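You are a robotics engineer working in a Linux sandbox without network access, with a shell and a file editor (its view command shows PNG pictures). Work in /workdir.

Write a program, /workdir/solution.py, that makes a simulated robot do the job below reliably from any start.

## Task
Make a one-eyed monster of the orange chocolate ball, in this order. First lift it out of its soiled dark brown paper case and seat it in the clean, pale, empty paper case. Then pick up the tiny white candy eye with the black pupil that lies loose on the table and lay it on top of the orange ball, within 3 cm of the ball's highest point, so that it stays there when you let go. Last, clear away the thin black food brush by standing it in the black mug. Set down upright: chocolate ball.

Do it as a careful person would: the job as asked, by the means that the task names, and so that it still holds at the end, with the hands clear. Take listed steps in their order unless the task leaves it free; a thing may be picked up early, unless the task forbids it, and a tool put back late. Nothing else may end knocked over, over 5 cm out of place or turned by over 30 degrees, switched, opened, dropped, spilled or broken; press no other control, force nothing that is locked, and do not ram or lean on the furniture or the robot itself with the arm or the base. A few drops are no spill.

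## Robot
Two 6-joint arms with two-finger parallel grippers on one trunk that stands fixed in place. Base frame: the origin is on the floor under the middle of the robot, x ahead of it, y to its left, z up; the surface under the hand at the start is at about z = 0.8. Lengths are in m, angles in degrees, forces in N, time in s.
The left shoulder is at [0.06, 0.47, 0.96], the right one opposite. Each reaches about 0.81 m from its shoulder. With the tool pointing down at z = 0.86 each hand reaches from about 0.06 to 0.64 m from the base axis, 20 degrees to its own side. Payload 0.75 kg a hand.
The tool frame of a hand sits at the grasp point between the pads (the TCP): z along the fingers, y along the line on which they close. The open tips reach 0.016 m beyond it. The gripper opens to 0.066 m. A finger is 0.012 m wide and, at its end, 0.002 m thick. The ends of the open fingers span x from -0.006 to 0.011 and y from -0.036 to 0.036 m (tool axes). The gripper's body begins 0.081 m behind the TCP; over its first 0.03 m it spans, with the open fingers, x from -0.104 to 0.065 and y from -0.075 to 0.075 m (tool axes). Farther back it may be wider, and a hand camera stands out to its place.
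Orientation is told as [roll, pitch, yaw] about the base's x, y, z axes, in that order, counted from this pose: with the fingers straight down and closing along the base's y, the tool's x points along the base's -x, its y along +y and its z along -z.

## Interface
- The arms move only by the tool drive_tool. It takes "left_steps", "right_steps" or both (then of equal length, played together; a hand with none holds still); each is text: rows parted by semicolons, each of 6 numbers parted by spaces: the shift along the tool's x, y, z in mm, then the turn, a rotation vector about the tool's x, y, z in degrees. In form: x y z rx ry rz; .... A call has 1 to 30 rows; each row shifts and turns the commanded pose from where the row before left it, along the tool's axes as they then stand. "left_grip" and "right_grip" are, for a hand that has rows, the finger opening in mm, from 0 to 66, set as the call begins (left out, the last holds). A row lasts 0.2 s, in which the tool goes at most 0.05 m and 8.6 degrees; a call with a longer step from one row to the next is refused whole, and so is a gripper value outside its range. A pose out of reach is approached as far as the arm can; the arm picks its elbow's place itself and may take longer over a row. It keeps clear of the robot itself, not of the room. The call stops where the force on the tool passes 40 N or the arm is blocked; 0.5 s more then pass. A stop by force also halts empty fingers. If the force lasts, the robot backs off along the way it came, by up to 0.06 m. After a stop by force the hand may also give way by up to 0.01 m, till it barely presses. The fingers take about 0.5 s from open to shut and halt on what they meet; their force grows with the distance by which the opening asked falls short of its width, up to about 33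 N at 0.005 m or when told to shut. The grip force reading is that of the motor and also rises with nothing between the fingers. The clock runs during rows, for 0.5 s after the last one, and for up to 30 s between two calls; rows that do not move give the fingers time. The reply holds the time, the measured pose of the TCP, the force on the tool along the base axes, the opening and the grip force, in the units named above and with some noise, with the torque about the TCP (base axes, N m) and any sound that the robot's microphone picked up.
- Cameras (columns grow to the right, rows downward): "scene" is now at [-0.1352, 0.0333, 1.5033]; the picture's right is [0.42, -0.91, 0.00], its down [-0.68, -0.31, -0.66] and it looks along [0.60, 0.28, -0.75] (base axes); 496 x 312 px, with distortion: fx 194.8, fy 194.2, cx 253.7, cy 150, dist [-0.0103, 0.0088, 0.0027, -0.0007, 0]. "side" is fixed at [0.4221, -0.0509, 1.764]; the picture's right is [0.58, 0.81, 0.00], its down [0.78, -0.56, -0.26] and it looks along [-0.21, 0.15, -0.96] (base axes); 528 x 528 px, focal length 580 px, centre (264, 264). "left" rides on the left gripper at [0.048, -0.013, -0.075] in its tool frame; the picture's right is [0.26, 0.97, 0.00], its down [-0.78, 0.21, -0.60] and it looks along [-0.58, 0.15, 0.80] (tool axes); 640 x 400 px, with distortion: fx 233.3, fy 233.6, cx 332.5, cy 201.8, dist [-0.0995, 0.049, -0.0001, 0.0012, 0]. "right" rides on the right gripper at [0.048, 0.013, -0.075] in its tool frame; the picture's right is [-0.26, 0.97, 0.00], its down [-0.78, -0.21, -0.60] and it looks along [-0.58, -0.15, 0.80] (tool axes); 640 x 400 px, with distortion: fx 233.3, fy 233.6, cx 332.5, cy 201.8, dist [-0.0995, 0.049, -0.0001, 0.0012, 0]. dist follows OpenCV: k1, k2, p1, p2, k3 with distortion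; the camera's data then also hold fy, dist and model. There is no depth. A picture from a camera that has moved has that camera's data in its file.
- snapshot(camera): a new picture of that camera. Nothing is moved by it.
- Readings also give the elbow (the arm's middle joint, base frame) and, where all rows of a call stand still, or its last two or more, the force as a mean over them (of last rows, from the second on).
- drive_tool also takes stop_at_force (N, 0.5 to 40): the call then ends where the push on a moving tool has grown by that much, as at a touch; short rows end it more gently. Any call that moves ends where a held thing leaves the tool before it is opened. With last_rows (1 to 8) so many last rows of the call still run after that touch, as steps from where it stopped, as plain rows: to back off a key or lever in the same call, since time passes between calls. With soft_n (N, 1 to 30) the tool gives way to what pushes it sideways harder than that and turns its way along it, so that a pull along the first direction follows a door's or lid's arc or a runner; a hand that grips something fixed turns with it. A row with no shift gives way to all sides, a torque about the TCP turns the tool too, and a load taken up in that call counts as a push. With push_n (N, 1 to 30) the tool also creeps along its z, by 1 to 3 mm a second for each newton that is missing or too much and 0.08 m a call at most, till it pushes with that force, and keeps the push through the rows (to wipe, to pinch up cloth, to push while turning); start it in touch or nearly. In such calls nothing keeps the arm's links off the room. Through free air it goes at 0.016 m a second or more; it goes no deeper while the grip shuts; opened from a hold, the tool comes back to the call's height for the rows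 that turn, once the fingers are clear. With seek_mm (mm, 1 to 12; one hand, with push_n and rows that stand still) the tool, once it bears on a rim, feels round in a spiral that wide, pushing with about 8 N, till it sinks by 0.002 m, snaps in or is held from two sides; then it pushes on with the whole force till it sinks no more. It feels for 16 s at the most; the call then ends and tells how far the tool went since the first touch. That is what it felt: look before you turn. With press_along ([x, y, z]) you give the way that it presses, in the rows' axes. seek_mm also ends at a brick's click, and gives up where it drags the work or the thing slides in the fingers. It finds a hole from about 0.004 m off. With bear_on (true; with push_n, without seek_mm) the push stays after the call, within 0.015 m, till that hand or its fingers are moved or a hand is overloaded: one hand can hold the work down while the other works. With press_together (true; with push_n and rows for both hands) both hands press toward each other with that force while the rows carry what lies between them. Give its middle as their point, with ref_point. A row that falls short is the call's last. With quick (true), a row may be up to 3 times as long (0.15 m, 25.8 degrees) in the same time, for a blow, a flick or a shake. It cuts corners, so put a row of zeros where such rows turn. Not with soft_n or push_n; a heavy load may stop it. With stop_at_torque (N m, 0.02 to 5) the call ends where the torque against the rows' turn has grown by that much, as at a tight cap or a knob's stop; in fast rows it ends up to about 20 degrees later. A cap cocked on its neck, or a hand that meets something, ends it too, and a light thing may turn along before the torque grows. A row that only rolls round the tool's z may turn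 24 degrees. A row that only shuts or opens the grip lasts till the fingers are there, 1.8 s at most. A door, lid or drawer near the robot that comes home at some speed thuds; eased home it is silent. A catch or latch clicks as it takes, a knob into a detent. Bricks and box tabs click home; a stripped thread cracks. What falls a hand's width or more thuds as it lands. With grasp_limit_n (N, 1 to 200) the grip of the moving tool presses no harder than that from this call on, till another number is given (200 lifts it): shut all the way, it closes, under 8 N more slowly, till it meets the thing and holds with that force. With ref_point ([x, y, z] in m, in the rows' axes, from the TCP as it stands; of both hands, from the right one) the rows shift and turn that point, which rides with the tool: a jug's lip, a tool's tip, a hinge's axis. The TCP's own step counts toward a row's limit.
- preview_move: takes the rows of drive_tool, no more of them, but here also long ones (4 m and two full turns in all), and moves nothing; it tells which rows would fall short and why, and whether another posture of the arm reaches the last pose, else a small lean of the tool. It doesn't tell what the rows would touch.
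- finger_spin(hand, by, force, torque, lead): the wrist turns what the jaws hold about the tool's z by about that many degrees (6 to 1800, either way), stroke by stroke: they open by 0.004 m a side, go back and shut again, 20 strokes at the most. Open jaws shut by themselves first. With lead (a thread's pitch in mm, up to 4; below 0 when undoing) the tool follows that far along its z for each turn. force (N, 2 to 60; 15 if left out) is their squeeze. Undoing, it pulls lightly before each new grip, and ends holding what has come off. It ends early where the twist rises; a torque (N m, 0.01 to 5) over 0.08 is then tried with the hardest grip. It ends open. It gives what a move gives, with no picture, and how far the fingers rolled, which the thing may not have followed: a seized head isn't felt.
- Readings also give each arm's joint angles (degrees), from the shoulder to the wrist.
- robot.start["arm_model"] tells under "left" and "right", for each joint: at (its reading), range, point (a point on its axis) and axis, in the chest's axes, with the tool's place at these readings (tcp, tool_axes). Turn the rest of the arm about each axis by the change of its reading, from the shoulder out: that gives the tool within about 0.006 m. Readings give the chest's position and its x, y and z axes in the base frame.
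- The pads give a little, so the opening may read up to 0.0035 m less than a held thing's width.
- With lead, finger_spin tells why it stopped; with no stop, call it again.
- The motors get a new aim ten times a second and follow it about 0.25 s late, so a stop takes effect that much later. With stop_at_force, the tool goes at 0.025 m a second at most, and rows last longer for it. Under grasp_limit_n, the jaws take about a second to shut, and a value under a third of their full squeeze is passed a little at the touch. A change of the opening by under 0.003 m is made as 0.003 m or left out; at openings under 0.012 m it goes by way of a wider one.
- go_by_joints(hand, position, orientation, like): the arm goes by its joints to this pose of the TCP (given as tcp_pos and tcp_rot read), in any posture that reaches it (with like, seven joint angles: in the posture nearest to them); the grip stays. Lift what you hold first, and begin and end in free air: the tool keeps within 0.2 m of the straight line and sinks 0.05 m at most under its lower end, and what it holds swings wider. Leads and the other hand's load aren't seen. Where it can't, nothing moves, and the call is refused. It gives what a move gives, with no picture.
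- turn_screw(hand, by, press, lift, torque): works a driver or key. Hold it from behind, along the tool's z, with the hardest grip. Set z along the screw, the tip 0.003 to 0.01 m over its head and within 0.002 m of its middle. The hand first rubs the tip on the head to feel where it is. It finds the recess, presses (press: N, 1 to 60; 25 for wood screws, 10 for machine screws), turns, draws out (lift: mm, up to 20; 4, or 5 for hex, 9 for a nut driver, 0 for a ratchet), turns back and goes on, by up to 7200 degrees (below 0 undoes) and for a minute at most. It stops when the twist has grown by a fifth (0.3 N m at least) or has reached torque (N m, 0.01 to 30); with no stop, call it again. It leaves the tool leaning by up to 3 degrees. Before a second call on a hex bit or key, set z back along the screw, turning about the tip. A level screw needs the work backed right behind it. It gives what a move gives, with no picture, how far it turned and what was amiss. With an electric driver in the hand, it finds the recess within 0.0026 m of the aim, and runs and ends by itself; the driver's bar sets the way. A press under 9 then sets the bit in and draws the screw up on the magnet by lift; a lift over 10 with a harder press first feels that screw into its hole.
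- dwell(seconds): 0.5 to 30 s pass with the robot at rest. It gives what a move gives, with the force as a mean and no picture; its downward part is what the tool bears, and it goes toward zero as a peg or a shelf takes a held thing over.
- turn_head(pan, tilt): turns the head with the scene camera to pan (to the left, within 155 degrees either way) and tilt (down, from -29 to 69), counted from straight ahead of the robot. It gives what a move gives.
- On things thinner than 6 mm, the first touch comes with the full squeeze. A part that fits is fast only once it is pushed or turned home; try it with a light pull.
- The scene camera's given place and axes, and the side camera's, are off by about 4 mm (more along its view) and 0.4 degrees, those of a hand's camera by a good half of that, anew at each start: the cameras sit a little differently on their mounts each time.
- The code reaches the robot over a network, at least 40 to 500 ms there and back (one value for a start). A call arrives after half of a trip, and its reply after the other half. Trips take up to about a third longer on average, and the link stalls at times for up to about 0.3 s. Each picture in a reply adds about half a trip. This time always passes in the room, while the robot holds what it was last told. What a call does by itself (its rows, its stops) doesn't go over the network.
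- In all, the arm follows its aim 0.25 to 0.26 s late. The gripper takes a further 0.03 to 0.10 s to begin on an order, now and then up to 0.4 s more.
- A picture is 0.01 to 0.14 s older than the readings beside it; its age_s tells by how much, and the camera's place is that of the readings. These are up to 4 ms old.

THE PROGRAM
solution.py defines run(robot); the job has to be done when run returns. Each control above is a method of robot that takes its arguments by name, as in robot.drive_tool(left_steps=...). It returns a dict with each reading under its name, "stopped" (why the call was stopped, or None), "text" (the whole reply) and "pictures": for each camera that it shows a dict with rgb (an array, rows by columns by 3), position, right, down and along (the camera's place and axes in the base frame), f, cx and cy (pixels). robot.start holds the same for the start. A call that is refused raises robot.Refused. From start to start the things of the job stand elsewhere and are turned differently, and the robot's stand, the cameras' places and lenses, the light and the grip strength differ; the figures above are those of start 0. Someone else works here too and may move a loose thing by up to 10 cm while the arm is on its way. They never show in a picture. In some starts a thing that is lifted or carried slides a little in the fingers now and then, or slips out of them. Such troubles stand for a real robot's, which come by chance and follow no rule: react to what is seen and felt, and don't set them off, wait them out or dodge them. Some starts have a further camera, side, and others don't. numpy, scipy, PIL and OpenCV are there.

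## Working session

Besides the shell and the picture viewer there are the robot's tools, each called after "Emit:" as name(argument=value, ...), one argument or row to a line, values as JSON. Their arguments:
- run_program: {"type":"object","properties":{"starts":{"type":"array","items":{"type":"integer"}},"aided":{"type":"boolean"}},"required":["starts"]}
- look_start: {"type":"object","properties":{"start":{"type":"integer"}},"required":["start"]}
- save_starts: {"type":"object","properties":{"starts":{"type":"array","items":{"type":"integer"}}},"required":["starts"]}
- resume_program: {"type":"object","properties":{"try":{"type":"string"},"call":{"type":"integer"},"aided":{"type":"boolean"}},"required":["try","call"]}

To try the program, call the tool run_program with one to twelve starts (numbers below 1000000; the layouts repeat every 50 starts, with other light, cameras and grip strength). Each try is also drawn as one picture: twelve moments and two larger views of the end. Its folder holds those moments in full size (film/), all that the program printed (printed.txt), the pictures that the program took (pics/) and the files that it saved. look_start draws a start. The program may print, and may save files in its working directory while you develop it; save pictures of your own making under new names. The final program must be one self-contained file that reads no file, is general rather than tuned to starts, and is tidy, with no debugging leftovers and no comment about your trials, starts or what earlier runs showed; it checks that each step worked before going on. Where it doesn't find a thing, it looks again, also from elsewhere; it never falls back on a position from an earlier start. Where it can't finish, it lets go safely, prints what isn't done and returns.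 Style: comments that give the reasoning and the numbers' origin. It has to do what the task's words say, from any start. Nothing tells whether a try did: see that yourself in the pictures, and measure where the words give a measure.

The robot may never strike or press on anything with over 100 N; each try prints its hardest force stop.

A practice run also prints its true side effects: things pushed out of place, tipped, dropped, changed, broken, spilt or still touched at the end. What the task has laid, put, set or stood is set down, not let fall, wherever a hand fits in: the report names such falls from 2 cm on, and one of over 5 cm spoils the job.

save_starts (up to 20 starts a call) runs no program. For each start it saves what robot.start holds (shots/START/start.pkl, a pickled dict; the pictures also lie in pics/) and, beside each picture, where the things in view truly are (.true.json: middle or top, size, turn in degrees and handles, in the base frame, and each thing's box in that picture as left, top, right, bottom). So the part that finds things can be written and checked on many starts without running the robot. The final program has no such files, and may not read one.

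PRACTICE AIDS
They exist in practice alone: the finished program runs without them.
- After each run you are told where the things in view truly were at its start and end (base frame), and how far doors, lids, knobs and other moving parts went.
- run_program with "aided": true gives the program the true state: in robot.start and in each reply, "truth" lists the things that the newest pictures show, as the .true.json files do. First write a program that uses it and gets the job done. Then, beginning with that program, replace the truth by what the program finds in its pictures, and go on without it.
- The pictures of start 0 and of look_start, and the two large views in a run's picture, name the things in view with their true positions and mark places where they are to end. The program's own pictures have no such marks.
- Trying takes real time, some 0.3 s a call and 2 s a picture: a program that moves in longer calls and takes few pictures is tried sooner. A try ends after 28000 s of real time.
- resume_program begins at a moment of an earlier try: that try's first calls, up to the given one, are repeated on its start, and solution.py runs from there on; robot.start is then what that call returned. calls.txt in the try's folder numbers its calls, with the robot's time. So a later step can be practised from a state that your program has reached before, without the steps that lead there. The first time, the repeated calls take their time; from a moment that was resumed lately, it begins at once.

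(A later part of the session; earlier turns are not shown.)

```bash
cd /workdir && cat src/f4_brush.py src/g_room.py src/z_dev.py
```

```text
# ---------------------------------------------------------------- finding the brush

def trace_brush(view, point, way):
    """Follow a dark line on the table from a point on it, both ways.

    Returns (length seen, [bristle end, handle end]), or None if it can't be the brush.
    """
    along, across = np.arange(-0.17, 0.17, 0.001), np.arange(-0.009, 0.0091, 0.0005)
    for reach in (0.025, 0.06, 0.17):
        side = np.cross(UP, way)
        strip = point + along[:, None, None] * way + across[:, None] * side
        grey = uniform_filter1d(view.sample(view.grey, strip), 3, axis=0)
        shown = view.shows(strip)
        # A finger may hide the table on one side.
        ground = np.where(shown[:, ::36], np.c_[grey[:, :5].mean(1), grey[:, -5:].mean(1)], 999).min(1)
        open_table = shown[:, 10:27].all(1) & (0.3 * view.wood() < ground) & (ground < 999)
        dark = np.maximum(0.92 - grey / ground[:, None], 0) * shown
        width = dark.sum(1) * 0.5   # mm of black: 4 at the brush's waist, 1 at its point
        runs = label(binary_closing(open_table & (width > 0.7), np.ones(7)))[0]
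        run = np.nonzero(runs == np.bincount(runs[150:190], np.minimum(runs[150:190], 1)).argmax())[0]
        fit = run[(np.abs(along[run]) < reach) & open_table[run] & (width[run] > 0.7)]
        if len(fit) < 20:
            return None
        centres = dark[fit] ** 2 @ across / (dark[fit] ** 2).sum(1)
        line = least_squares(lambda x: 1000 * (x[0] + x[1] * along[fit] - centres), [0, 0],
                             loss="cauchy", f_scale=0.5)
        point, way = point + side * line.x[0], unit(way + side * line.x[1])
    length, waist = along[run[-1]] - along[run[0]], np.percentile(width[run], 75)
    # The lace's threads are thinner, bent, and swell by 2 mm wherever others cross them.
    swell = np.percentile(np.abs(np.diff(width[run[::4]])), 85)
    if not (0.062 < length < BRUSH_L + 0.015 and 2.4 < waist < 7 and swell < 0.8
            and np.percentile(np.abs(line.fun), 80) < 0.6):
        return None
    # An end is the brush's own if bare table follows it; else it is hidden or over the edge.
    own = [open_table[max(run[0] - 6, 0):run[0]].all(), open_table[run[-1]:run[-1] + 6].all()]
    if not any(own) or (all(own) and length < BRUSH_L - 0.025):
        return None
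    middle = np.mean(np.array([along[run[0]] + BRUSH_L / 2, along[run[-1]] - BRUSH_L / 2])[own])
    # Near the bristles it has half the width of its waist, near the other end over 0.8 of it.
    stout = np.where(own, [width[run[8:25]].mean() / waist, width[run[-25:-8]].mean() / waist], 0.7)
    ends = point + np.outer(middle + np.array([-0.5, 0.5]) * BRUSH_L, way)
    return length, ends[np.argsort(stout)]


def find_brushes(view, zone=ZONE):
    """Thin, straight, black things on the table as (length seen, both ends), the longest first."""
    step = 0.002
    grid = level_grid(zone, BRUSH_Z, step)
    plan, valid = view.plan(blur(view.grey, 1.0), grid)
    plan, cells = plan * valid, np.indices(plan.shape).astype(np.float32)
    best, ways = np.zeros_like(plan), np.zeros(plan.shape + (3,))
    for way in circle(72)[:36]:
        # A line is darker than the table 8 mm to both sides of it, over 44 mm of its length.
        shift = np.float32([-way[1], way[0]])[:, None, None] * 0.008 / step
        ground = np.minimum(*(cv2.remap(plan, *(cells + sign * shift)[::-1], cv2.INTER_LINEAR)
                              for sign in (-1, 1)))
        dark = np.clip(1 - plan / (ground + 1), -0.3, 1) * valid * (ground > 0.3 * view.wood())
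        kernel = cv2.line(np.zeros((23, 23), np.float32), np.int32(11.5 - 11 * way[1::-1]),
                          np.int32(11.5 + 11 * way[1::-1]), 1)
        score = cv2.filter2D(dark, -1, kernel / kernel.sum())
        ways[score > best], best = way, np.maximum(score, best)
    traced = [trace_brush(view, grid[r, c], ways[r, c]) for r, c in peaks(best, 0.3, 15)[:6]]
    return sorted(filter(None, traced), key=lambda brush: -brush[0])


def brush_nearby(view, point, way):
    """The sideways shift, 10 mm at most, from a point to a dark line that runs this way, or None.

    This serves when the fingers hide too much of the table for the brush to be traced.
    """
    side = np.cross(UP, way)
    shifts = np.arange(-0.01, 0.0101, 0.0005)[:, None] * side
    points = point + shifts[:, None] + np.linspace(-0.02, 0.02, 21)[:, None] * way
    dark = uniform_filter1d(np.percentile(view.darkness(points, 0.005 * side), 60, axis=1), 5)
    print("# brush nearby", dark.max(), 1000 * shifts[dark.argmax()])  # DEV
    return shifts[dark.argmax()] if dark.max() > 0.25 else None


def standing_brush(view, mug):
    """How dark, against its two sides, the darkest line is that leads from a mug's floor to its rim."""
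    feet = level_grid(np.repeat(mug[:2], 2) + [-0.033, 0.034, -0.033, 0.034], MUG_FLOOR, 0.003).reshape(-1, 3)
    feet = feet[np.linalg.norm((feet - mug)[:, :2], axis=1) < 0.034, None]
    rests = mug + (RIM_R - 0.003) * circle(120)[:, None, None]
    points = feet + (rests - feet) * np.linspace(0.1, 0.85, 14)[:, None]
    aside = 0.005 * unit(np.cross(rests - feet, rests - view.place))
    # Only what shows well inside the mouth counts: the rim's own edge is a dark line too.
    rays = points - view.place
    inside = np.linalg.norm(view.place + rays * (MUG_Z - view.place[2]) / rays[..., 2:] - mug, axis=-1) < 0.032
    # The part that sticks out may show against the mug's handle, so it merely has to be black.
    upper = rests + unit(rests - feet) * np.linspace(0.005, 0.025, 5)[:, None]
    black = np.median(view.sample(view.grey, upper), -1) < 0.3 * view.wood()
    across = np.sum((feet - mug) * (rests - mug), -1)[..., 0] < 0
    return np.max(across * black * np.median(view.darkness(points, aside) * inside, -1))


def table_front(view):
    """The x of the table's front edge, where the dark floor gives way to the wood."""
    grid = level_grid((ZONE[0] - 0.04, 0.36, -0.2, 0.3), TABLE, 0.002)
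    light = np.percentile(view.sample(view.grey, grid), 60, axis=1)
    return grid[2 + np.argmax(light[4:] - light[:-4]), 0, 0]


# ---------------------------------------------------------------- keeping clear

def hand_points(opening):
    """Points on the gripper's skin, from its tips in tool axes, at most 25 mm apart."""
    fingers = finger_corners(opening, (0.0, 0.006, 0.013, 0.022, 0.035, 0.055, 0.08)).reshape(-1, 3)
    # The body's stated box, continued back to the wrist, and the camera that stands out from it.
    box = itertools.product(np.linspace(-0.104, 0.065, 8), np.linspace(-0.075, 0.075, 7),
                            (-0.081, -0.105, -0.13, -0.155))
    camera = itertools.product((0.048, 0.065), (-0.035, 0.0, 0.035), (-0.068,))
    return np.vstack([fingers, np.array(list(box) + list(camera)) - TIP])


def stand_off(tip, tool):
    """Where a hand waits and looks before it goes to tip: drawn back till it is above the mug."""
    return tip - tool[:, 2] * max(0.07, (SAFE_Z - tip[2]) / -tool[2, 2])


def approach(tip, tool):
    """The poses that a grasp passes through: on the way in, at the thing, and lifting it."""
    far = stand_off(tip, tool)
    return [(place, tool) for place in (far, (far + tip) / 2, tip, tip + 0.045 * UP)]


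class Room:
    """Where the things were last seen, and how near a hand comes to them."""

    # Each thing as upright posts under its noted place: their radius, and a padding all round.
    SHAPES = {"ball": (0, BALL_R), "soiled case": (CASE_R + 0.001, 0), "mug": (MUG_R, 0),
              "clean case": (CASE_R + 0.001, 0), "eye": (EYE_R, 0), "brush": (0, 0.004),
              "standing brush": (0.065, 0)}

    def __init__(self):
        self.at = {}                        # by name: a middle, or the two ends of the brush
        self.lost = {}                      # by name: where to begin the search
        self.front = ZONE[0]                # x of the table's front edge
        self.seat = None                    # the case that the ball sits in, or "table", if known
        self.foot = -UP                     # the way that the ball's foot faces, as far as is known
        self.upright = True                 # false from a fall until the ball is set upright again
        self.knots = []                     # the dark blots that the table had from the start
        self.pushed = collections.defaultdict(float)    # by name: how far the hands have shifted it
        self.whim = 0.0                     # chance in the merits, so that a retry goes another way
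        self.dice = np.random.default_rng(0)
        self.handle = np.ones(36, bool)     # the directions in which the mug's handle may lie

    def note(self, name, place):
        if name == "mug" and (name not in self.at or apart(place, self.at[name]) > MOVED):
            self.handle[:] = True
        self.at[name] = place
        self.lost.pop(name, None)
        if name == "mug" and "standing brush" in self.at:
            self.at["standing brush"] = place + 0.04 * UP
        if name == "ball" and self.seat in CASES:
            self.at[self.seat] = at_height(place, CASE_Z)

    def lose(self, name):
        self.lost[name] = middle_of(self.at.pop(name))
        return Trouble("the %s isn't where it was" % name)

    def on_spot(self, place):
        """The things that stand on one spot, as the ball and its case do."""
        return [name for name, spot in self.at.items() if apart(spot, place) < 0.015]

    def posts(self, without):
        """Rows of x, y, top, radius, padding."""
        posts = [(*spot, *self.SHAPES[name]) for name, place in self.at.items() if name not in without
                 for spot in (np.linspace(*place, 24) if name == "brush" else [place])]
        if "mug" in self.at:
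            posts += [(*spot[:2], TABLE + 0.066, 0, 0.02)
                      for spot in self.at["mug"] + 0.058 * circle(36)[self.handle]]
        return np.array(posts).reshape(-1, 5)

    def clearance(self, tip, tool, points, without=()):
        """The least gap between these points of a hand and the room, less what they may be off.

        That is 2 mm at the fingertips and grows by 3 degrees' worth with the distance from them.
        The last 15 mm of the fingers may come down on the table.
        """
        far = np.linalg.norm(points * [1, 0, 1], axis=1)
        x, y, z = (tip + points @ tool.T).T
        gaps = np.minimum(np.where(far > 0.015, z - TABLE, 1),
                          np.maximum(BACK_X - x, z - BACK_Z))
        posts = self.posts(without)
        if len(posts):
            aside = np.hypot(x[:, None] - posts[:, 0], y[:, None] - posts[:, 1]) - posts[:, 3]
            above = z[:, None] - posts[:, 2]
            outside = np.hypot(np.maximum(aside, 0), np.maximum(above, 0))
            depth = np.minimum(np.maximum(aside, above), 0)
            gaps = np.minimum(gaps, (outside + depth - posts[:, 4]).min(1))
        return (gaps - 0.002 - 0.05 * far).min()

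    def covers(self, place, view, names):
        """Whether a camera has a place in line with the ball or with the mouth of a case or the mug."""
        return any(apart(view.on_level(view.pixels(place), spot[2]), spot) < MUG_R
                   for name, spot in self.at.items() if name in names)

    def merit(self, arm, poses, points, without=()):
        """How well an arm can take all these poses: 1 with room to spare, -9 not at all.

        Enough to spare is 8 mm from the things and 8 degrees from the joints' limits. An elbow
        bent by under 45 degrees costs a little: friction then reads as nearly the 40 N of a stop.
        """
        merit, bend = 1.0, np.radians(45)
        for tip, tool in poses:
            q = arm.joints(tip, tool)
            if q is None:
                return -9.0
            gap = self.clearance(tip, tool, points, without)
            if gap < -0.002:    # margins and all, the gripper's body is smaller than its box
                return -9.0
            merit = min(merit, arm.leeway(q) / np.radians(8), gap / 0.008)
            bend = min(bend, q[2] - arm.chain.straight)
        return merit - (45 - np.degrees(bend)) / 80 + self.whim * self.dice.random()

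    def grasps(self, arm, place, lean, grasp, mm, without=()):
        """(merit, tool axes) for each way to turn a hand for a grasp at this lean and opening.

        grasp gives the fingertips' place for the thing's place and the tool axes.
        """
        # The camera's line of sight to the fingertips has to be free, too.
        points = np.vstack([hand_points(mm / 1000), np.linspace(0, 1, 8)[:, None] * arm.lens_place])
        without = self.on_spot(place) + list(without)
        tools = {turn: attitude(arm.bearing(place) + np.radians(turn), lean) for turn in range(-60, 61, 10)}
        return [(self.merit(arm, approach(grasp(place, tool), tool), points, without) - abs(turn) / 500, tool)
                for turn, tool in tools.items()]




RESUME = None
EXP = None
JOBS = []
_init = Worker.__init__
def _init2(self, robot):
    _init(self, robot); JOBS.append(self)
Worker.__init__ = _init2
class Done(BaseException): pass
_run = run
def run(robot):
    import pickle, traceback, sys
    log, old, start = [], [], robot.start
    if RESUME:
        start, old = pickle.load(open('/workdir/runs/%s/log.pkl' % RESUME[0], 'rb'))
        old = old[:RESUME[1]]
    class W:
        Refused = robot.Refused
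        def __getattr__(s, name):
            def call(**kw):
                if len(log) < len(old):
                    assert old[len(log)][0] == name, (len(log), name, old[len(log)][0])
                    log.append(old[len(log)]); return log[-1][2]
                if EXP and len(log) == len(old) and JOBS:
                    EXP(JOBS.pop()); raise Done
                try:
                    r = getattr(robot, name)(**kw)
                except robot.Refused as e:
                    log.append((name, kw, e.args)); raise
                log.append((name, kw, r)); return r
            return call
    W.start = start
    np.set_printoptions(precision=2, suppress=True, linewidth=200)
    class Out:
        fresh = True
        def write(s, t):
            if s.fresh and t.strip(): out.write('%3d ' % len(log))
            out.write(t); s.fresh = t.endswith('\n')
        def flush(s): pass
    out = open('out.txt', 'w'); so = sys.stdout; sys.stdout = Out()
    try:
        _run(W())
    except Done:
        pass
    finally:
        sys.stdout = so; out.close()
        pickle.dump((start, log), open('log.pkl', 'wb'))
        print(''.join(l for l in open('out.txt') if l[4:5] != '#')[-700:])
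```

```bash
cd /workdir && cat src/h_work.py
```

```text
# ---------------------------------------------------------------- moving, looking and holding

# Fingertip poses of the left hand (x, y, z, yaw, lean in degrees) from which its camera covers
# its half of the zone; the right hand's are mirrored. They differ enough to tell the joints'
# errors apart, and keep 65 mm above the mug, since the arm isn't calibrated yet.
SURVEY = [(0.30, 0.35, 1.00, 0, -12), (0.28, 0.15, 0.99, -20, -15), (0.35, 0.15, 1.00, 5, -6),
          (0.41, 0.21, 0.98, -20, 0), (0.42, 0.13, 0.97, -50, 25), (0.36, 0.27, 0.96, 10, 25),
          (0.46, 0.35, 0.97, -65, 5)]
PARK = (0.30, 0.45, 1.05, 0, 0)
MIRROR_Y = 0.05     # the middle of the things

SIGHT = unit(np.array([-0.12, 0, 0.99]))    # from a hand's camera through the band that its fingers leave free

FINDERS = {"mug": find_mugs, "ball": find_balls, "clean case": find_cases, "eye": find_eyes,
           "brush": find_brushes}

# What a hand holds, and the pose and the openings (held, in m, and open, in mm) of its grasp.
Hold = collections.namedtuple("Hold", "arm name place tip tool width mm")


def agreed(sights):
    """Of (score, place, view), the group on one spot with the highest sum, the clearest last.

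    What merely looks like a thing from one side isn't seen there from the others.
    """
    groups = [[sight for sight in sights if apart(middle_of(sight[1]), middle_of(place)) < MOVED]
              for _, place, _ in sights]
    group = max(groups, key=lambda group: sum(sight[0] for sight in group), default=[])
    return sorted(group, key=lambda sight: sight[0])


def posture(arm, x, y, z, yaw, lean):
    return arm.joints(np.array([x, MIRROR_Y + arm.sign * (y - MIRROR_Y), z]),
                      attitude(np.radians(arm.sign * yaw), np.radians(lean)))


def parked(arm):
    return np.abs(posture(arm, *PARK) - arm.q).max() < np.radians(5)


class Worker:
    """Both arms and the head, with what they know of the room."""

    def __init__(self, robot):
        self.robot, self.room, self.hold = robot, Room(), None
        self.surveyed = self.troubled = False
        self.arms = [Arm(robot, "right"), Arm(robot, "left")]
        self.head_shift = np.zeros(3)       # the head camera's true place less its stated one

    # ------------------------------------------------------------ getting about

    def travel(self, arm, goal):
        """Go by the joints, 35 mm a row, with the arm raised at the shoulder no more than needed."""
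        points = np.vstack([hand_points(arm.opening), arm.load])

        def gap(q):
            return self.room.clearance(*arm.pose(q), points)

        def raised(q, height):
            tip = arm.pose(q)[0]
            return q - np.eye(6)[1] * max(height - tip[2], 0) / apart(tip, arm.chain.shoulder)

        if gap(goal) < -0.005:
            raise Trouble("there is no room for the %s hand" % arm.side)
        # Off the table, and out of a case or the mug, the only way is up.
        (tip, tool), lift = arm.pose(), [arm.q]
        for floor in (TABLE + 0.018, TABLE + 0.06, SAFE_Z):
            while len(lift) < 16 and (gap(lift[-1]) < 0 or arm.pose(lift[-1])[0][2] < floor):
                lift.append(arm.line(tip + 0.01 * len(lift) * UP, tool, 1)[-1])
            start = lift[-1]
            enough = min(0.02, gap(start), gap(goal)) - 0.002
            # A load is kept low, so that a slip is a short fall; else the way leads over anything.
            lowest = min(arm.pose(start)[0][2], arm.pose(goal)[0][2]) if self.hold else SAFE_Z
            for height in np.arange(lowest, 1.2, 0.012):
                marks = np.array([start] + [raised(q, height) for q in np.linspace(start, goal, 7)] + [goal])
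                gone = np.r_[0, np.cumsum(np.abs(np.diff(marks, axis=0) * LEVERS).max(1))]
                stops = np.linspace(0, gone[-1], int(gone[-1] / 0.035) + 2)[1:]
                path = np.column_stack([np.interp(stops, gone, joint) for joint in marks.T])
                if all(arm.leeway(q) > -np.radians(3.5) and gap(q) >= enough for q in path):
                    return arm.follow(lift[1:] + list(path))
        raise Trouble("the %s arm finds no free way" % arm.side)

    def park(self, arm):
        if not parked(arm):
            self.travel(arm, posture(arm, *PARK))

    def hands_are_clear(self):
        return not self.hold and all(map(parked, self.arms))

    def hover(self, arm, tip, tool):
        """Bring one hand to a pose in free air, with the other out of its way."""
        self.park(self.arms[arm is self.arms[0]])
        goal = arm.joints(tip, tool)
        if goal is None:
            raise Trouble("the %s arm doesn't reach" % arm.side)
        self.travel(arm, goal)

    # ------------------------------------------------------------ looking

    def survey(self):
        """Calibrate on a round of pictures of the table, and find the things in them."""
        room, views = self.room, []
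        for arm in self.arms:
            arm.jump(posture(arm, *PARK))
        for arm in self.arms:
            own = []
            for pose in SURVEY:
                self.travel(arm, posture(arm, *pose))
                own.append(arm.look())
            self.park(arm)
            calibrate_mount(arm, own)
            views += own
        calibrate_joints(self.arms, views)
        self.robot.turn_head(pan=5, tilt=52)
        head = self.head_view()
        room.front, room.seat = table_front(head), "soiled case"
        for name in FINDERS:
            room.lost[name] = np.array([0.36, MIRROR_Y, TABLE])
            for _, place, view in agreed([(*sight, view) for view in views for sight in self.find(name, view)]):
                self.note(name, place, view)
            print("# found", name, 1000 * room.at.get(name, UP).ravel())  # DEV
        room.knots = [place for view in views for _, place in find_blots(view)]
        shifts = [room.at[name] - place for name in ("ball", "clean case", "mug") if name in room.at
                  for _, place in self.find(name, head, around(room.at[name], 0.03))[:1]]
        self.head_shift = np.median(shifts, 0) * [1, 1, 0] if shifts else np.zeros(3)
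        self.surveyed = True
        print("# head", 1000 * np.array(shifts).ravel(), room.front)  # DEV

    def find(self, name, view, zone=ZONE):
        """A finder's sights, less those beyond the table's edge and those on other things."""
        others = {"mug": (), "eye": ("mug", "ball") + CASES}.get(name, ("mug",))
        return [(score, place) for score, place in FINDERS[name](view, zone)
                if middle_of(place)[0] > self.room.front - 0.012
                and not self.room.covers(middle_of(place), view, others)]

    def note(self, name, place, view):
        self.room.note(name, place)
        if name == "mug":
            self.room.handle &= handle_places(place, view)

    def head_view(self):
        view = View(self.robot.snapshot(camera="scene")["pictures"]["scene"])
        view.place += self.head_shift
        for arm in self.arms:
            arm.mask_links(view)
        return view

    def sight(self, name, view):
        """Where a view shows a thing that may have been moved by 10 cm, or None."""
        before = self.room.at[name]
        places = [place for _, place in self.find(name, view, around(middle_of(before), 0.14))]
        if name == "eye" and not places:
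            places = [place for _, place in find_eyes(view, around(before, MOVED), wary=False)]
        if name == "brush" and not places and any(      # with neither end in sight it can't be traced
                brush_nearby(view, first + BRUSH_GRIP * unit(last - first), unit(last - first)) is not None
                for first, last in (before, before[::-1])):
            places = [before]
        print("# sight", name, [1000 * (place - before).ravel() for place in places])  # DEV
        # A part of the brush doesn't always tell which end is which.
        either_way = places + [place[::-1] for place in places if name == "brush"]
        return ([place for place in either_way if apart(place, before) < MOVED] + places + [None])[0]

    def measure(self, name, view):
        """Note where a view shows a thing that should be in it. If it has moved, plans are void."""
        before, place = self.room.at[name], self.sight(name, view)
        if place is None:
            raise self.room.lose(name)
        self.note(name, place, view)
        if apart(place, before) > MOVED:
            raise Trouble("the %s has moved" % name)
        return place

    def watch_mug(self):
        """The mug is tall enough to be in a hand's way, so the head checks on it where it can."""
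        view, mug = self.head_view(), self.room.at["mug"]
        place, contrast = self.sight("mug", view), mug_contrast(view, mug)
        print("# mug contrast", contrast)  # DEV
        # In place its foot has a contrast of 0.7 or more, 40 mm off one of 0.5 or less.
        if contrast < 0.55 or (place is not None and 2 * MOVED < apart(place, mug) and not contrast > 0.7):
            self.room.note("mug", mug if place is None else place)
            raise self.room.lose("mug")

    def view_of(self, spot, distance=0.25, yaw=None):
        """A picture with a spot in the band that the fingers leave free, 7 degrees off their line.

        It is taken from about that yaw, else from the side of a shoulder; None if no hand can.
        """
        options = []
        for arm, lean, turn in itertools.product([self.hold.arm] if self.hold else self.arms,
                                                 (10, 25, 40), (0, -30, 30)):
            facing = arm.bearing(spot) if yaw is None else np.radians(yaw)
            tool = attitude(facing + np.radians(turn), np.radians(lean))
            tip = spot - tool @ (distance * SIGHT + arm.lens_place)
            merit = self.room.merit(arm, [(tip, tool)], np.vstack([hand_points(0.066), arm.load]))
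            options.append((merit - lean / 100 - abs(turn) / 500 - apart(tip, arm.pose()[0]) / 3,
                            arm, tip, tool))
        merit, arm, tip, tool = best(options)
        if merit < -5:
            return None
        self.hover(arm, tip, tool)
        return arm.look()

    def views_of(self, spot, distance):
        """Pictures of a spot from several sides, each taken only when it is asked for."""
        return filter(None, (self.view_of(spot, distance, yaw) for yaw in (None, 0, 110, -110)))

    def scan(self, hint):
        """Pictures of a place, and then outward from it over all of the zone."""
        yield from self.views_of(hint, 0.22)
        # The free band covers 0.12 by 0.3 m of the table; each place comes into several pictures.
        spots = level_grid(np.add(ZONE, [0.04, 0, 0.06, 0]), hint[2], 0.08)[:, ::2].reshape(-1, 3)
        yield from filter(None, map(self.view_of, sorted(spots, key=lambda spot: apart(spot, hint))))

    def search(self, name):
        for view in self.scan(at_height(self.room.lost[name], MUG_Z if name == "mug" else TABLE)):
            for score, place in self.find(name, view):
                print("# search", name, score, 1000 * place.ravel())  # DEV
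                return self.note(name, place, view)
        raise Missing("the %s is nowhere to be seen" % name)

    # ------------------------------------------------------------ holding

    def pick_up(self, arm, name, newtons, widths, load):
        """Shut the open jaws on a thing; load is its outline, from the tips in tool axes."""
        mm = arm.mm
        arm.grip(0, newtons)
        print("# grip", name, arm.opening, arm.squeeze)  # DEV
        if not widths[0] < arm.opening < widths[1]:
            arm.grip(mm)
            arm.rise(0.045)
            raise self.room.lose(name)
        self.hold = Hold(arm, name, self.room.at.pop(name), *arm.pose(), arm.opening, mm)
        arm.load = load

    def still_held(self):
        return self.hold.arm.opening > 0.6 * self.hold.width

    def check_hold(self):
        if not self.still_held():
            raise Trouble("the %s has slipped out" % self.hold.name)

    def let_go(self, place):
        """Open the jaws, note where the thing should now be, and draw the hand back."""
        hold, arm = self.hold, self.hold.arm
        arm.grip(hold.mm)
        if arm.opening < hold.mm / 1000 - 0.0018:
            # The gripper may leave out a change of under 3 mm. A firmer grip makes the change larger.
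            arm.grip(0, arm.squeeze + 8)
            arm.grip(hold.mm)
        if arm.opening < hold.mm / 1000 - 0.0018:
            raise Trouble("the fingers don't open")
        self.hold, arm.load = None, np.empty((0, 3))
        if place is not None:
            self.room.note(hold.name, place)
        arm.rise(0.045)

    def put_back(self):
        """Set the held thing down where it was taken, or next to there if that place is taken."""
        hold, arm = self.hold, self.hold.arm
        points = np.vstack([hand_points(hold.mm / 1000), arm.load])
        points = points[(hold.tip + points @ hold.tool.T)[:, 2] > TABLE + 0.012]
        own = [name for name in self.room.on_spot(hold.place) if "case" in name and hold.name == "ball"]
        for shift in np.vstack([np.zeros(3), 0.05 * circle(8), 0.09 * circle(12)]):
            tip = hold.tip + shift
            poses = [(tip, hold.tool), (tip + 0.045 * UP, hold.tool)]
            on_table = np.min(hold.place[..., 0]) + shift[0] > self.room.front + 0.02 * shift.any()
            if on_table and self.room.merit(arm, poses, points, () if shift.any() else own) > -5:
                break
        if apart(arm.pose()[0], tip) > 0.005:
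            # Up first: the load may be down in a case that is no longer counted on.
            arm.rise(max(tip[2] + 0.045 - arm.pose()[0][2], 0))
            self.hover(arm, tip + 0.045 * UP, hold.tool)
        self.check_hold()
        arm.lower(tip + 0.004 * UP, hold.tool, 0.016)    # it may have slid down in the fingers
        self.let_go(hold.place + shift)

    def recover(self):
        """After trouble: put back what is held, and get both hands clear."""
        if self.hold:
            arm = self.hold.arm
            arm.send([arm.aim] * 3)     # time for the jaws to shut if they are empty
            if self.still_held():
                self.put_back()
            else:
                name, tip = self.hold.name, arm.pose()[0]
                # The hand has gone on by some 50 mm since the thing fell.
                back = self.hold.tip - tip
                self.room.lost[name] = tip + back * 0.05 / max(np.linalg.norm(back), 0.05)
                if name == "ball":
                    self.room.foot, self.room.upright = -UP, False
                self.let_go(None)
        for arm in self.arms:
            if arm.pose()[0][2] < TABLE + 0.04:
                arm.rise(0.045)
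            self.park(arm)
            arm.jump(posture(arm, *PARK))
```

```bash
cd /workdir && sed -n 1,300p src/i_job.py
```

```text
# ---------------------------------------------------------------- the job

BALL_SQUEEZE, EYE_SQUEEZE, BRUSH_SQUEEZE = 16, 8, 20     # N
AJAR = 24           # mm; the opening for the eye and the brush leaves 7 mm of play on either side
BRUSH_LEAN = np.radians(22)     # in the mug, where it then has 17 mm of play all round
LEANS = np.radians(range(10, 60, 5))    # at more, the gripper's body would meet the table


def ball_cost(lean, tilt):
    """A small lean leaves the hand more room. From 20 degrees on, the ball would tip over."""
    return 0.6 * lean + (tilt / np.radians(12)) ** 2


def eye_cost(lean, tilt):
    """Beyond a lean of 20 degrees the pads barely reach the eye's rim; it may land a little tilted."""
    return 0.6 * lean + 3 * max(lean - np.radians(20), 0) + (tilt / np.radians(22)) ** 2


def ball_grasp(ball, tool):
    """The tips reach 6.5 mm past the ball's middle; any deeper, they would meet the case's wall."""
    return ball + tool @ [-0.001, 0, 0.0065]


def flat_grasp(base, tool):
    """The tips' lowest corners are level with a flat thing's base, and short of its middle.

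    The pads' edges slope up from there, so what they cover 1 mm above the table has its middle
    2.4 mm ahead of the corners at a lean of 10 degrees, and 0.5 mm at 35.
    """
    edge = np.copysign(1, tool[2, 0]) * tool[:, 0]
    return base + TIP_HALF * edge - (0.0032 - 0.0048 * edge[2]) * unit(at_height(edge, 0))


class Job(Worker):
    """The three steps. Each has a check that goes by a fresh picture."""

    def plan_transfer(self, name, start, end, grasp, mm, cost, base=-UP):
        """The arm and the two tool axes for taking a thing, whose base faces this way, to end.

        cost is given the hand's lean at start and the thing's tilt at end.
        """
        room, options = self.room, []
        for arm in self.arms:
            picks = [pick for lean in LEANS for pick in room.grasps(arm, start, lean, grasp, mm, [name])]
            puts = [best(room.grasps(arm, end, lean, grasp, mm, [name])) for lean in LEANS]
            options += [(0.8 * min(first, last) + 0.1 * (first + last)
                         - cost(lean_of(pick), tilt_of(put @ pick.T @ base)), arm, pick, put)
                        for first, pick in picks for last, put in puts if min(first, last) > -5]
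        if not options:
            raise Trouble("neither hand can take the %s to its place" % name)
        merit, arm, pick, put = best(options)
        print("# plan", name, arm.side, np.degrees(lean_of(pick)), merit, round(np.degrees(lean_of(put))), round(np.degrees(tilt_of(put @ pick.T @ base))))  # DEV
        return arm, pick, put

    def inspect(self, arm, name, tip, tool, mm):
        """Measure a thing from where the hand stands off before it goes to tip."""
        self.hover(arm, stand_off(tip, tool), tool)
        if arm.mm != mm:
            arm.grip(mm)
        place = self.measure(name, arm.look())
        self.watch_mug()
        return place

    def deliver(self, name, go_to, find):
        """Take the held thing to another, and follow if that has been moved meanwhile.

        go_to brings the hand to the noted place and returns the tool axes for it; find gives
        the place that the hand's camera shows there, or None.
        """
        room, hold = self.room, self.hold
        for _ in range(4):
            before = room.at[name]
            tool = go_to(before)
            self.check_hold()
            place = find(before)
            if place is not None and apart(place, before) < MOVED:
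                return place, tool
            if place is None:
                place = self.sight(name, self.head_view())
            if place is None:       # the arm may hide it from the head
                self.hover(hold.arm, hold.tip + 0.045 * UP, hold.tool)
                place = self.sight(name, self.head_view())
            if place is None:
                raise room.lose(name)
            room.note(name, place)
        raise room.lose(name)

    # ------------------------------------------------------------ the ball

    def move_ball(self):
        """Take the ball to the clean case, or, if it lies tilted in there, turn it in its place."""
        room = self.room
        seat = at_height(room.at["clean case"], BALL_Z)
        arm, pick, put = self.plan_transfer("ball", room.at["ball"], seat, ball_grasp, FULL_OPEN,
                                            ball_cost, room.foot)
        if room.seat != "clean case":
            self.inspect(arm, "clean case", ball_grasp(seat, put), put, FULL_OPEN)
        ball = self.inspect(arm, "ball", ball_grasp(room.at["ball"], pick), pick, FULL_OPEN)
        # 20 mm higher the jaws have 4 mm of play, and the ball's size gives its distance to 1 mm.
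        arm.slide(ball_grasp(ball, pick) + 0.02 * UP, pick, within=0.0015)
        ball = self.measure("ball", arm.look())
        tip = ball_grasp(ball, pick)
        arm.slide(tip + 0.018 * UP, pick, within=0.001)
        arm.slide(tip, pick, step=0.004, free=False)
        print("# miss", 1000 * (tip - arm.pose()[0]) @ pick)  # DEV
        if np.linalg.norm(tip - arm.pose()[0]) > 0.005:
            raise Trouble("the fingers haven't got round the ball")
        held, foot = (ball - arm.pose()[0]) @ pick * [1, 0, 1], room.foot @ pick
        skin = BALL_R * np.vstack([UP, -UP, circle(8), 0.7 * (circle(8) - UP), 0.7 * (circle(8) + UP)]) @ pick
        self.pick_up(arm, "ball", BALL_SQUEEZE, (0.058, 0.0655), held + skin)
        room.seat = None

        def look_at_hand():
            """Note where the ball is between the fingers, for it may slide; the picture without it."""
            view, (tip, tool) = arm.look(), arm.pose()
            way, share = fit_ball(view, tip + tool @ held - view.place)
            if share > 0.3 and np.linalg.norm(view.place + way - tip) < 0.02:
                held[:] = (view.place + way - tip) @ tool
                arm.load = held + skin
            view.hide(tip + tool @ held, BALL_R)
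            print("# in hand", 1000 * held, arm.opening, arm.squeeze, share)  # DEV
            return view

        def go_to(case):
            # The ball is carried low, 14 mm above the rims, so that a slip is a short fall.
            _, tool = best(room.grasps(arm, at_height(case, BALL_Z), lean_of(put), ball_grasp, FULL_OPEN))
            self.hover(arm, at_height(case, BALL_Z + 0.042) - tool @ held, tool)
            return tool

        def find(case):
            rhythm, place = find_pleats(look_at_hand(), case)
            print("# pleats", rhythm, 1000 * (place - case))  # DEV
            if rhythm < 0.24:       # a rim that the ball half hides has 0.3 or more, wood up to 0.2
                return None
            # Half a rim is good to 3 mm; within that, the earlier look at all of it counts.
            return case if apart(place, case) < 0.003 else place

        if not room.upright:
            seat = at_height(room.at["clean case"], BALL_Z)
            foot = self.see_foot(seat + 0.055 * UP, held, foot)
            _, put = best((merit - ball_cost(0, tilt_of(tool @ foot)), tool) for lean in LEANS
                          for merit, tool in room.grasps(arm, seat, lean, ball_grasp, FULL_OPEN) if merit > -5)
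            print("# foot", foot, np.degrees(lean_of(put)), np.degrees(tilt_of(put @ foot)))  # DEV
        case, put = self.deliver("clean case", go_to, find)
        room.note("clean case", case)
        seat = at_height(case, BALL_Z)
        arm.slide(seat + 0.016 * UP - put @ held, put, step=0.008, within=0.003)
        look_at_hand()
        if not arm.lower(seat - put @ held, put):
            raise Trouble("the ball meets nothing to rest on")
        self.let_go(seat)
        # Within 15 degrees it drops onto its foot; else it may roll on, but keeps the direction.
        room.upright = tilt_of(put @ foot) < np.radians(15)
        room.foot = -UP if room.upright else rot(max(tilt_of(put @ foot), FOOT_TILT) * unit(np.cross(put @ foot, UP))) @ -UP

    def see_foot(self, place, held, guess):
        """Show the held ball's underside to the other hand; the way its foot faces in tool axes."""
        room, arm = self.room, self.hold.arm
        other = self.arms[arm is self.arms[0]]

        def poses(hand, offset):
            """The ways in which a hand can have place at an offset from its tips."""
            points = np.vstack([hand_points(hand.opening), hand.load])
            tools = [attitude(hand.bearing(place) + np.radians(turn), np.radians(lean))
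                     for turn in range(-60, 61, 15) for lean in range(20, 91, 5)]
            return [(place - tool @ offset, tool) for tool in tools
                    if room.merit(hand, [(place - tool @ offset, tool)], points) > 0.2]

        pairs = [(-(shown[1] @ guess) @ (seeing[1] @ SIGHT), shown, seeing)
                 for shown, seeing in itertools.product(poses(arm, held), poses(other, 0.2 * SIGHT + other.lens_place))
                 if shown[1][:, 2] @ seeing[1][:, 2] < 0.2]     # the hands face each other
        if not pairs:
            raise Trouble("neither hand can see under the ball")
        facing, shown, seeing = best(pairs)
        self.hover(arm, *shown)
        self.check_hold()
        self.travel(other, other.joints(*seeing))
        view, tool = other.look(), arm.pose()[1]
        way, share = fit_ball(view, place - view.place)
        clearness, foot = find_foot(view, view.place + way)
        print("# see foot", np.degrees([np.arccos(facing), lean_of(shown[1]), lean_of(seeing[1])]), share, 1000 * (view.place + way - place), clearness, foot)  # DEV
        if clearness < 0.1:     # then it is tipped away from the camera
            foot = rot(FOOT_TILT * unit(np.cross(tool @ guess, way))) @ tool @ guess
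        return foot @ tool

    def find_seat(self):
        """See which case the ball is in, if any, after it has been set down or has fallen."""
        room = self.room
        for view in self.views_of(room.at["ball"], 0.18):
            ball = self.measure("ball", view)
            view.hide(ball, BALL_R)
            rhythm, case = find_pleats(view, ball)
            print("# seated", rhythm, 1000 * (case - ball), ball[2])  # DEV
            # The case leaves the ball 4 mm of play. Lace, too, stays under this much rhythm.
            if rhythm > 0.32 and apart(case, ball) < 0.008:
                room.seat = min(CASES, key=lambda name: apart(room.at[name], ball))
                return room.note("ball", ball)
        room.seat, ball = "table", room.at["ball"]
        # On the table it needs 70 mm from a case's axis, so a case that was nearer has been moved.
        if apart(room.at["soiled case"], ball) < 0.07:
            room.at["soiled case"] = at_height(ball + 0.07 * unit(room.at["soiled case"] - ball), CASE_Z)
        if apart(room.at["clean case"], ball) < 0.065:
            raise room.lose("clean case")

    def ball_is_seated(self):
        if self.room.seat is None:
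            self.find_seat()
        return self.room.seat == "clean case" and self.room.upright

    # ------------------------------------------------------------ the eye

    def search_eye(self):
        """Find the eye wherever it has rolled to, and however it lies."""
        room, blots = self.room, []
        hint = at_height(room.lost["eye"], TABLE)
        cases = sorted(CASES, key=lambda case: apart(room.at[case], hint))
        for view in itertools.chain(self.scan(hint), *(self.look_under(case, hint) for case in cases)):
            for score, place in self.find("eye", view)[:1]:
                print("# search eye", [score, 1000 * place])  # DEV
                # A faint sight may be a speck, unless it shows in the same place from elsewhere.
                if score > 0.3 or any(self.find("eye", other, around(place, 0.007))
                                      for other in self.views_of(place, 0.18)):
                    return room.note("eye", place)
            blots += [(score, place, view) for score, place in find_blots(view, around(hint, 0.16))
                      if all(apart(place, knot) > 0.008 for knot in room.knots)
                      and view.threads(place, 0.012) < 0.03 and place[0] > room.front
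                      and not room.covers(place, view, ("mug", "ball") + CASES)]
            print("# blots", [(score, 1000 * place[:2]) for score, place, v in blots if v is view])  # DEV
            if len(agreed(blots)) >= 3:
                self.topple_eye(np.mean([place for _, place, _ in agreed(blots)], 0))
                blots = []
        raise Missing("the eye is nowhere to be seen")

    def nudge(self, stroke, mm, without, shun=np.zeros(3)):
        """Draw the fingertips slowly along the table; False if no hand has room for it.

        stroke gives, for a hand's tool axes, where they begin and end. The jaws are set across shun.
        """
        room, options = self.room, []
        for arm, turn in itertools.product(self.arms, range(-60, 61, 15)):
            tool = attitude(arm.bearing(stroke(np.eye(3))[0]) + np.radians(turn), np.radians(10))
            poses = [(at_height(place, z), tool) for place in stroke(tool) for z in (place[2], SAFE_Z)]
            merit = room.merit(arm, poses, hand_points(mm / 1000), without)
            options.append((merit - 3 * abs(tool[:, 1] @ shun), arm, tool))
        merit, arm, tool = best(options)
        if merit < -5:
            return False
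        first, last = stroke(tool)
        self.hover(arm, at_height(first, SAFE_Z), tool)
        arm.grip(mm, 8)
        arm.slide(first + 0.012 * UP, tool, within=0.002)
        arm.slide(first, tool, step=0.004, within=0.0015)
        arm.slide(last, tool, step=0.004, free=False)
        arm.slide(last + 0.005 * unit(first - last) + 0.01 * UP, tool, step=0.004, free=False)
        arm.rise(0.045)
        return True

    def topple_eye(self, blot):
        """Take a new blot for the eye on its edge, and push it over with a pad, 7 mm up.

        Along its plane it only rolls; the next push then goes across the way that it has rolled.
        """
        room = self.room
        rolled = at_height(blot - room.knots[-1], 0) if room.knots else np.zeros(3)
        room.knots.append(blot)     # if it doesn't move, it is something else
        first, away = at_height(blot, TABLE + 0.007), blot - room.at["ball"]
        if self.nudge(lambda tool: (first, first + np.copysign(0.024, tool[:, 1] @ away) * tool[:, 1]),
                      AJAR, (), unit(rolled) if 0 < np.linalg.norm(rolled) < 0.06 else np.zeros(3)):
            room.lost["eye"] = blot
            raise Trouble("the eye may have stood on its edge")

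    def shift_case(self, name, place, length):
        """Push a case by this length away from a place; in all by 35 mm at most, of the 50 allowed."""
        room, case = self.room, self.room.at[name]
        length = min(length, 0.035 - room.pushed[name])
        if length < 0.005:
            return
        room.pushed[name] += length
        out, moved = unit(at_height(place - case, 0)), room.on_spot(case)
        # The tips pass over the eye; where they meet the rim, the shut fingers are 15 mm thick.
        touch = at_height(case, TABLE + 0.016) + (CASE_R + 0.0075) * out
        if self.nudge(lambda _: (touch + 0.012 * out, touch - length * out), 0, moved + ["eye"]):
            room.at.update({name: room.at[name] - length * out for name in moved})

    def look_under(self, name, hint):
        """Pictures of what a case's rim has hidden on the side toward hint."""
        case = self.room.at[name]
        self.shift_case(name, hint, 0.025)
        yield from self.views_of(at_height(case, TABLE) + 0.035 * unit(at_height(hint - case, 0)), 0.18)

    def place_eye(self):
        room = self.room
        if "eye" in room.lost:
            self.search_eye()
        eye = at_height(room.at["eye"], TABLE)
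        for name in CASES:      # 60 mm from a case's axis the open fingers have room from most sides
            if apart(room.at[name], eye) < 0.05:
                self.shift_case(name, eye, min(0.062 - apart(room.at[name], eye), 0.025))
        arm, pick, put = self.plan_transfer("eye", eye, room.at["ball"] + BALL_R * UP, flat_grasp, AJAR, eye_cost)
        # Seen from where the eye will be let go, the ball's place shares the arm's errors there.
```

```bash
cd /workdir && sed -n 301,520p src/i_job.py
```

```text
        ball = self.inspect(arm, "ball", room.at["ball"] + BALL_R * UP, put, AJAR)
        arm.slide(ball + (BALL_R + 0.015) * UP, put)
        self.measure("ball", arm.look())
        eye = at_height(self.inspect(arm, "eye", flat_grasp(eye, pick), pick, AJAR), TABLE)
        arm.slide(flat_grasp(eye, pick) + 0.012 * UP, pick, within=0.0015)
        from_above = arm.look()
        eye = at_height(self.measure("eye", from_above), TABLE)
        for _ in range(6):
            tip = flat_grasp(eye, pick)
            arm.slide(tip + 0.008 * UP, pick, within=0.0015)
            if not arm.lower(tip, pick):
                raise Trouble("the fingers don't meet the table")
            # The touch tells the table's height as this arm reads it, and so the eye's distance.
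            floor = eye[2] + arm.pose()[0][2] - tip[2]
            # Down here the fingers' shadows may blot it out; then the look from above has to do.
            sights = [sight for view in (arm.look(), from_above)
                      for sight in find_eyes(view, around(eye, MOVED), floor + EYE_H, wary=False)[:1]]
            if not sights:
                raise room.lose("eye")
            eye = at_height((sights[0] if sights[0][0] > 0.25 else best(sights))[1], floor)
            miss = (flat_grasp(eye, pick) - arm.pose()[0]) @ pick
            print("# eye miss", 1000 * miss, 1000 * floor, [s[0] for s in sights])  # DEV
            # The more the pads lean, the less they cover; across, the jaws centre the eye by themselves.
            if abs(miss[0]) < 0.0025 * np.cos(lean_of(pick)) ** 2 and abs(miss[1]) < 0.0045:
                break
            arm.rise(0.008)
        else:
            raise Trouble("the fingers don't come down on either side of the eye")
        held = (eye - arm.pose()[0]) @ arm.pose()[1] * [1, 0, 1]
        # The pads give 1.4 mm. A narrower hold is up on the eye's dome, and would soon slip off it.
        self.pick_up(arm, "eye", EYE_SQUEEZE, (0.0086 - 0.002 * room.whim, 0.012), held[None])

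        def release_point(ball, tool):
            # Fingers that touch the ball would rock it as they open, and it would throw the eye off
            # as it rocks back. So they stop 3 mm short, more than the ball's height may be off.
            return ball + (BALL_R + 0.003) * UP - tool @ held

        def go_to(ball):
            _, tool = best(room.grasps(arm, ball + BALL_R * UP, lean_of(put), flat_grasp, AJAR))
            self.carry_low(arm, release_point(ball, tool), tool)
            return tool

        ball, put = self.deliver("ball", go_to, lambda _: self.sight("ball", arm.look()))
        room.note("ball", ball)
        tip = release_point(ball, put)
        for _ in range(4):
            print("# over ball", 1000 * (arm.pose()[0] - tip))  # DEV
            if abs(arm.pose()[0][2] - tip[2]) < 0.002 and apart(arm.pose()[0], tip) < 0.004:
                break
            arm.slide(tip, put, step=0.005, free=False)
        self.check_hold()
        self.let_go(ball + (BALL_R + EYE_H) * UP)

    def carry_low(self, arm, tip, tool):
        """Carry the eye along the table, round what is in the way, and up only next to the ball.

        Only the last 4 mm of the fingers hold it. Should it slip out, it drops flat from down
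        there, whereas from higher up it would tumble and roll away.
        """
        room, (here, now) = self.room, arm.pose()
        points, turn = np.vstack([hand_points(arm.opening), arm.load]), rotvec(tool @ now.T)
        start = at_height(here, max(self.hold.tip[2], TABLE + 0.002) + 0.012)   # 5 mm over the brush
        routes = []
        for aside, bow in itertools.product(0.065 * circle(12), (0, 0.04, -0.04, 0.08, -0.08)):
            way = at_height(tip + aside, start[2]) - start
            parts = np.linspace(0, 1, int(np.hypot(np.linalg.norm(way), 2.2 * bow) / 0.02) + 2)
            across = bow * unit(np.cross(UP, way))
            routes.append([(start + part * way + np.sin(np.pi * part) * across, rot(turn * part) @ now)
                           for part in parts]
                          + [(tip + share * aside + z * UP, tool)
                             for share, z in ((1, -0.025), (0.95, 0.007), (0.5, 0.013), (0, 0.009), (0, 0.002))])
        for route in sorted(routes, key=len):
            if all(place[0] >= min(room.front + 0.03, start[0]) and room.clearance(place, axes, points) > 0.002
                   for place, axes in route[:-1]):
                path = [arm.joints(*pose) for pose in route]
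                if all(q is not None for q in path):
                    print("# low route", len(path))  # DEV
                    return arm.follow(path)
        self.hover(arm, tip + 0.012 * UP, tool)

    def eye_is_on_ball(self):
        """Look at the ball's top if the eye was put there, or slipped out near it."""
        room = self.room
        if apart(room.lost.get("eye", room.at.get("eye")), room.at["ball"]) > (0.07 if "eye" in room.lost else 0.026):
            return False
        for view in itertools.islice(self.views_of(room.at["ball"], 0.2), 3):
            clearness, place = eye_on_ball(view, self.measure("ball", view))
            print("# eye on ball", clearness, 1000 * (place - room.at["ball"]))  # DEV
            if clearness > 0.13:
                room.note("eye", place)
                return True
        if "eye" in room.at:
            room.lose("eye")
        return False

    # ------------------------------------------------------------ the brush

    def plan_standing(self, arm, ends, mug):
        """(merit, tip, tool) at which a brush, given by its ends in the hand, stands in the mug."""
        way = unit(ends[1] - ends[0])
        pitch = np.arctan2(way[0], way[2])
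        points, options = hand_points(AJAR / 1000), []
        for turn in range(-180, 180, 15):
            # Leaning from the hand, the brush tips out of the jaws and onto the rim by itself.
            tool = attitude(arm.bearing(mug) + np.radians(turn), pitch - np.sign(pitch) * BRUSH_LEAN)
            down = tool @ way
            foot = at_height(mug + down * (MUG_Z - MUG_FLOOR) / 2 / -down[2], MUG_FLOOR)
            tip = foot - tool @ ends[1]
            poses = [(tip, tool), (tip + 0.115 * UP, tool), (stand_off(tip, tool), tool)]
            options.append((self.room.merit(arm, poses, points, ["brush"]) - abs(turn) / 500, tip, tool))
        return best(options)

    def stow_brush(self):
        room, options = self.room, []
        for view in itertools.islice(self.views_of(room.at["mug"], 0.25), 1):
            self.measure("mug", view)
        mug = room.at["mug"]

        def grasp(ends, tool, along=BRUSH_GRIP):
            return flat_grasp(at_height(ends[0] + along * unit(ends[1] - ends[0]), TABLE), tool)

        # The hand may face along the brush or against it. The bristles belong on top (order 1).
        for arm, order, facing, lean in itertools.product(self.arms, (1, -1), (1, -1), range(0, 50, 10)):
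            ends = room.at["brush"][::order]
            way = facing * (ends[1] - ends[0])
            pick = attitude(np.arctan2(way[1], way[0]), np.radians(facing * lean))
            tip = grasp(ends, pick)
            poses = approach(tip, pick) + [(stand_off(grasp(ends, pick, 0.015), pick), pick)]
            merit = room.merit(arm, poses, hand_points(AJAR / 1000), ["brush"])
            if merit > -5:
                merit = min(merit, self.plan_standing(arm, (ends - tip) @ pick, room.at["mug"])[0])
                options.append((merit + 0.3 * order + 0.05 * facing - abs(lean - 20) / 200, arm, order, pick, facing, lean))
        if not options or best(options)[0] < -5:
            raise Trouble("neither hand can take the brush to the mug")
        merit, arm, order, pick, facing, lean = best(options)
        print("# plan brush", arm.side, merit, order, facing, lean)  # DEV

        # The look is aimed nearer to the end than the grasp, so that no finger hides that end.
        ends = self.inspect(arm, "brush", grasp(room.at["brush"][::order], pick, 0.015), pick, AJAR)[::order]
        arm.slide(grasp(ends, pick) + 0.012 * UP, pick, within=0.002)
        shift = brush_nearby(arm.look(), ends[0] + BRUSH_GRIP * unit(ends[1] - ends[0]), unit(ends[1] - ends[0]))
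        if shift is None:
            raise room.lose("brush")
        ends = ends + shift
        if not arm.lower(grasp(ends, pick), pick):
            raise Trouble("the fingers don't meet the table")
        ends = (ends - grasp(ends, pick)) @ pick
        arm.look()  # DEV
        self.pick_up(arm, "brush", BRUSH_SQUEEZE, (0.002, 0.008), np.linspace(*ends, 12))
        merit, tip, put = self.plan_standing(arm, ends, mug)
        print("# plan standing", merit)  # DEV
        if merit < -5:
            raise Trouble("this hand can't stand the brush in the mug")
        self.hover(arm, tip + 0.115 * UP, put)
        self.check_hold()
        self.watch_mug()
        arm.slide(tip + 0.015 * UP, put)
        self.check_hold()
        arm.lower(tip, put)
        self.watch_mug()
        self.let_go(None)
        room.at["standing brush"] = mug + 0.04 * UP

    def brush_is_in_mug(self):
        room = self.room
        if "standing brush" not in room.at:
            return False
        for view in self.views_of(room.at["mug"], 0.22):
            dark = standing_brush(view, self.measure("mug", view))
            print("# brush in mug", dark)  # DEV
            if dark > 0.31:     # the brush is 0.4 to 0.7 darker, the edge of a shadow up to a quarter
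                return True
        del room.at["standing brush"]
        room.lost["brush"] = room.at["mug"]
        raise Trouble("the brush doesn't show in the mug")

    # ------------------------------------------------------------ all of it

    def achieve(self, step, check, needs=(), attempts=16):
        """Try a step until its check passes; needs names the things whose places it goes by."""
        for attempt in range(attempts + 1):
            self.room.whim = min(0.12 * max(attempt - 1, 0), 0.4)
            try:
                if self.troubled:
                    self.recover()
                    self.troubled = False
                for name in needs:
                    if name in self.room.lost:
                        self.search(name)
                if check():
                    return True
                if attempt < attempts:
                    step()
            except (Trouble, self.robot.Refused, ValueError) as trouble:    # the last from a failed fit
                print("Trouble:", trouble)
                self.troubled = True
            except Missing as missing:
                print("Giving up:", missing)
                break
        return False


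def run(robot):
    job = Job(robot)
    steps = {"seating the ball in the clean case": (job.move_ball, job.ball_is_seated, ("mug", "ball", "clean case")),
             "laying the eye on the ball": (job.place_eye, job.eye_is_on_ball, ("mug", "ball")),
             "standing the brush in the mug": (job.stow_brush, job.brush_is_in_mug, ("mug", "brush"))}
    undone = list(steps)
    if job.achieve(job.survey, lambda: job.surveyed, attempts=3):
        while undone and job.achieve(*steps[undone[0]]):
            del undone[0]
    # The eye lies loose on a ball that may rock, so it gets one more look when all else is over.
    if not undone and not job.achieve(*steps["laying the eye on the ball"]):
        undone = ["laying the eye on the ball"]
    if not job.achieve(job.recover, job.hands_are_clear, attempts=3):
        undone.append("getting the hands clear")
    print("Not done: " + "; ".join(undone) if undone else "All done.")
    robot.snapshot(camera="scene")  # DEV
```

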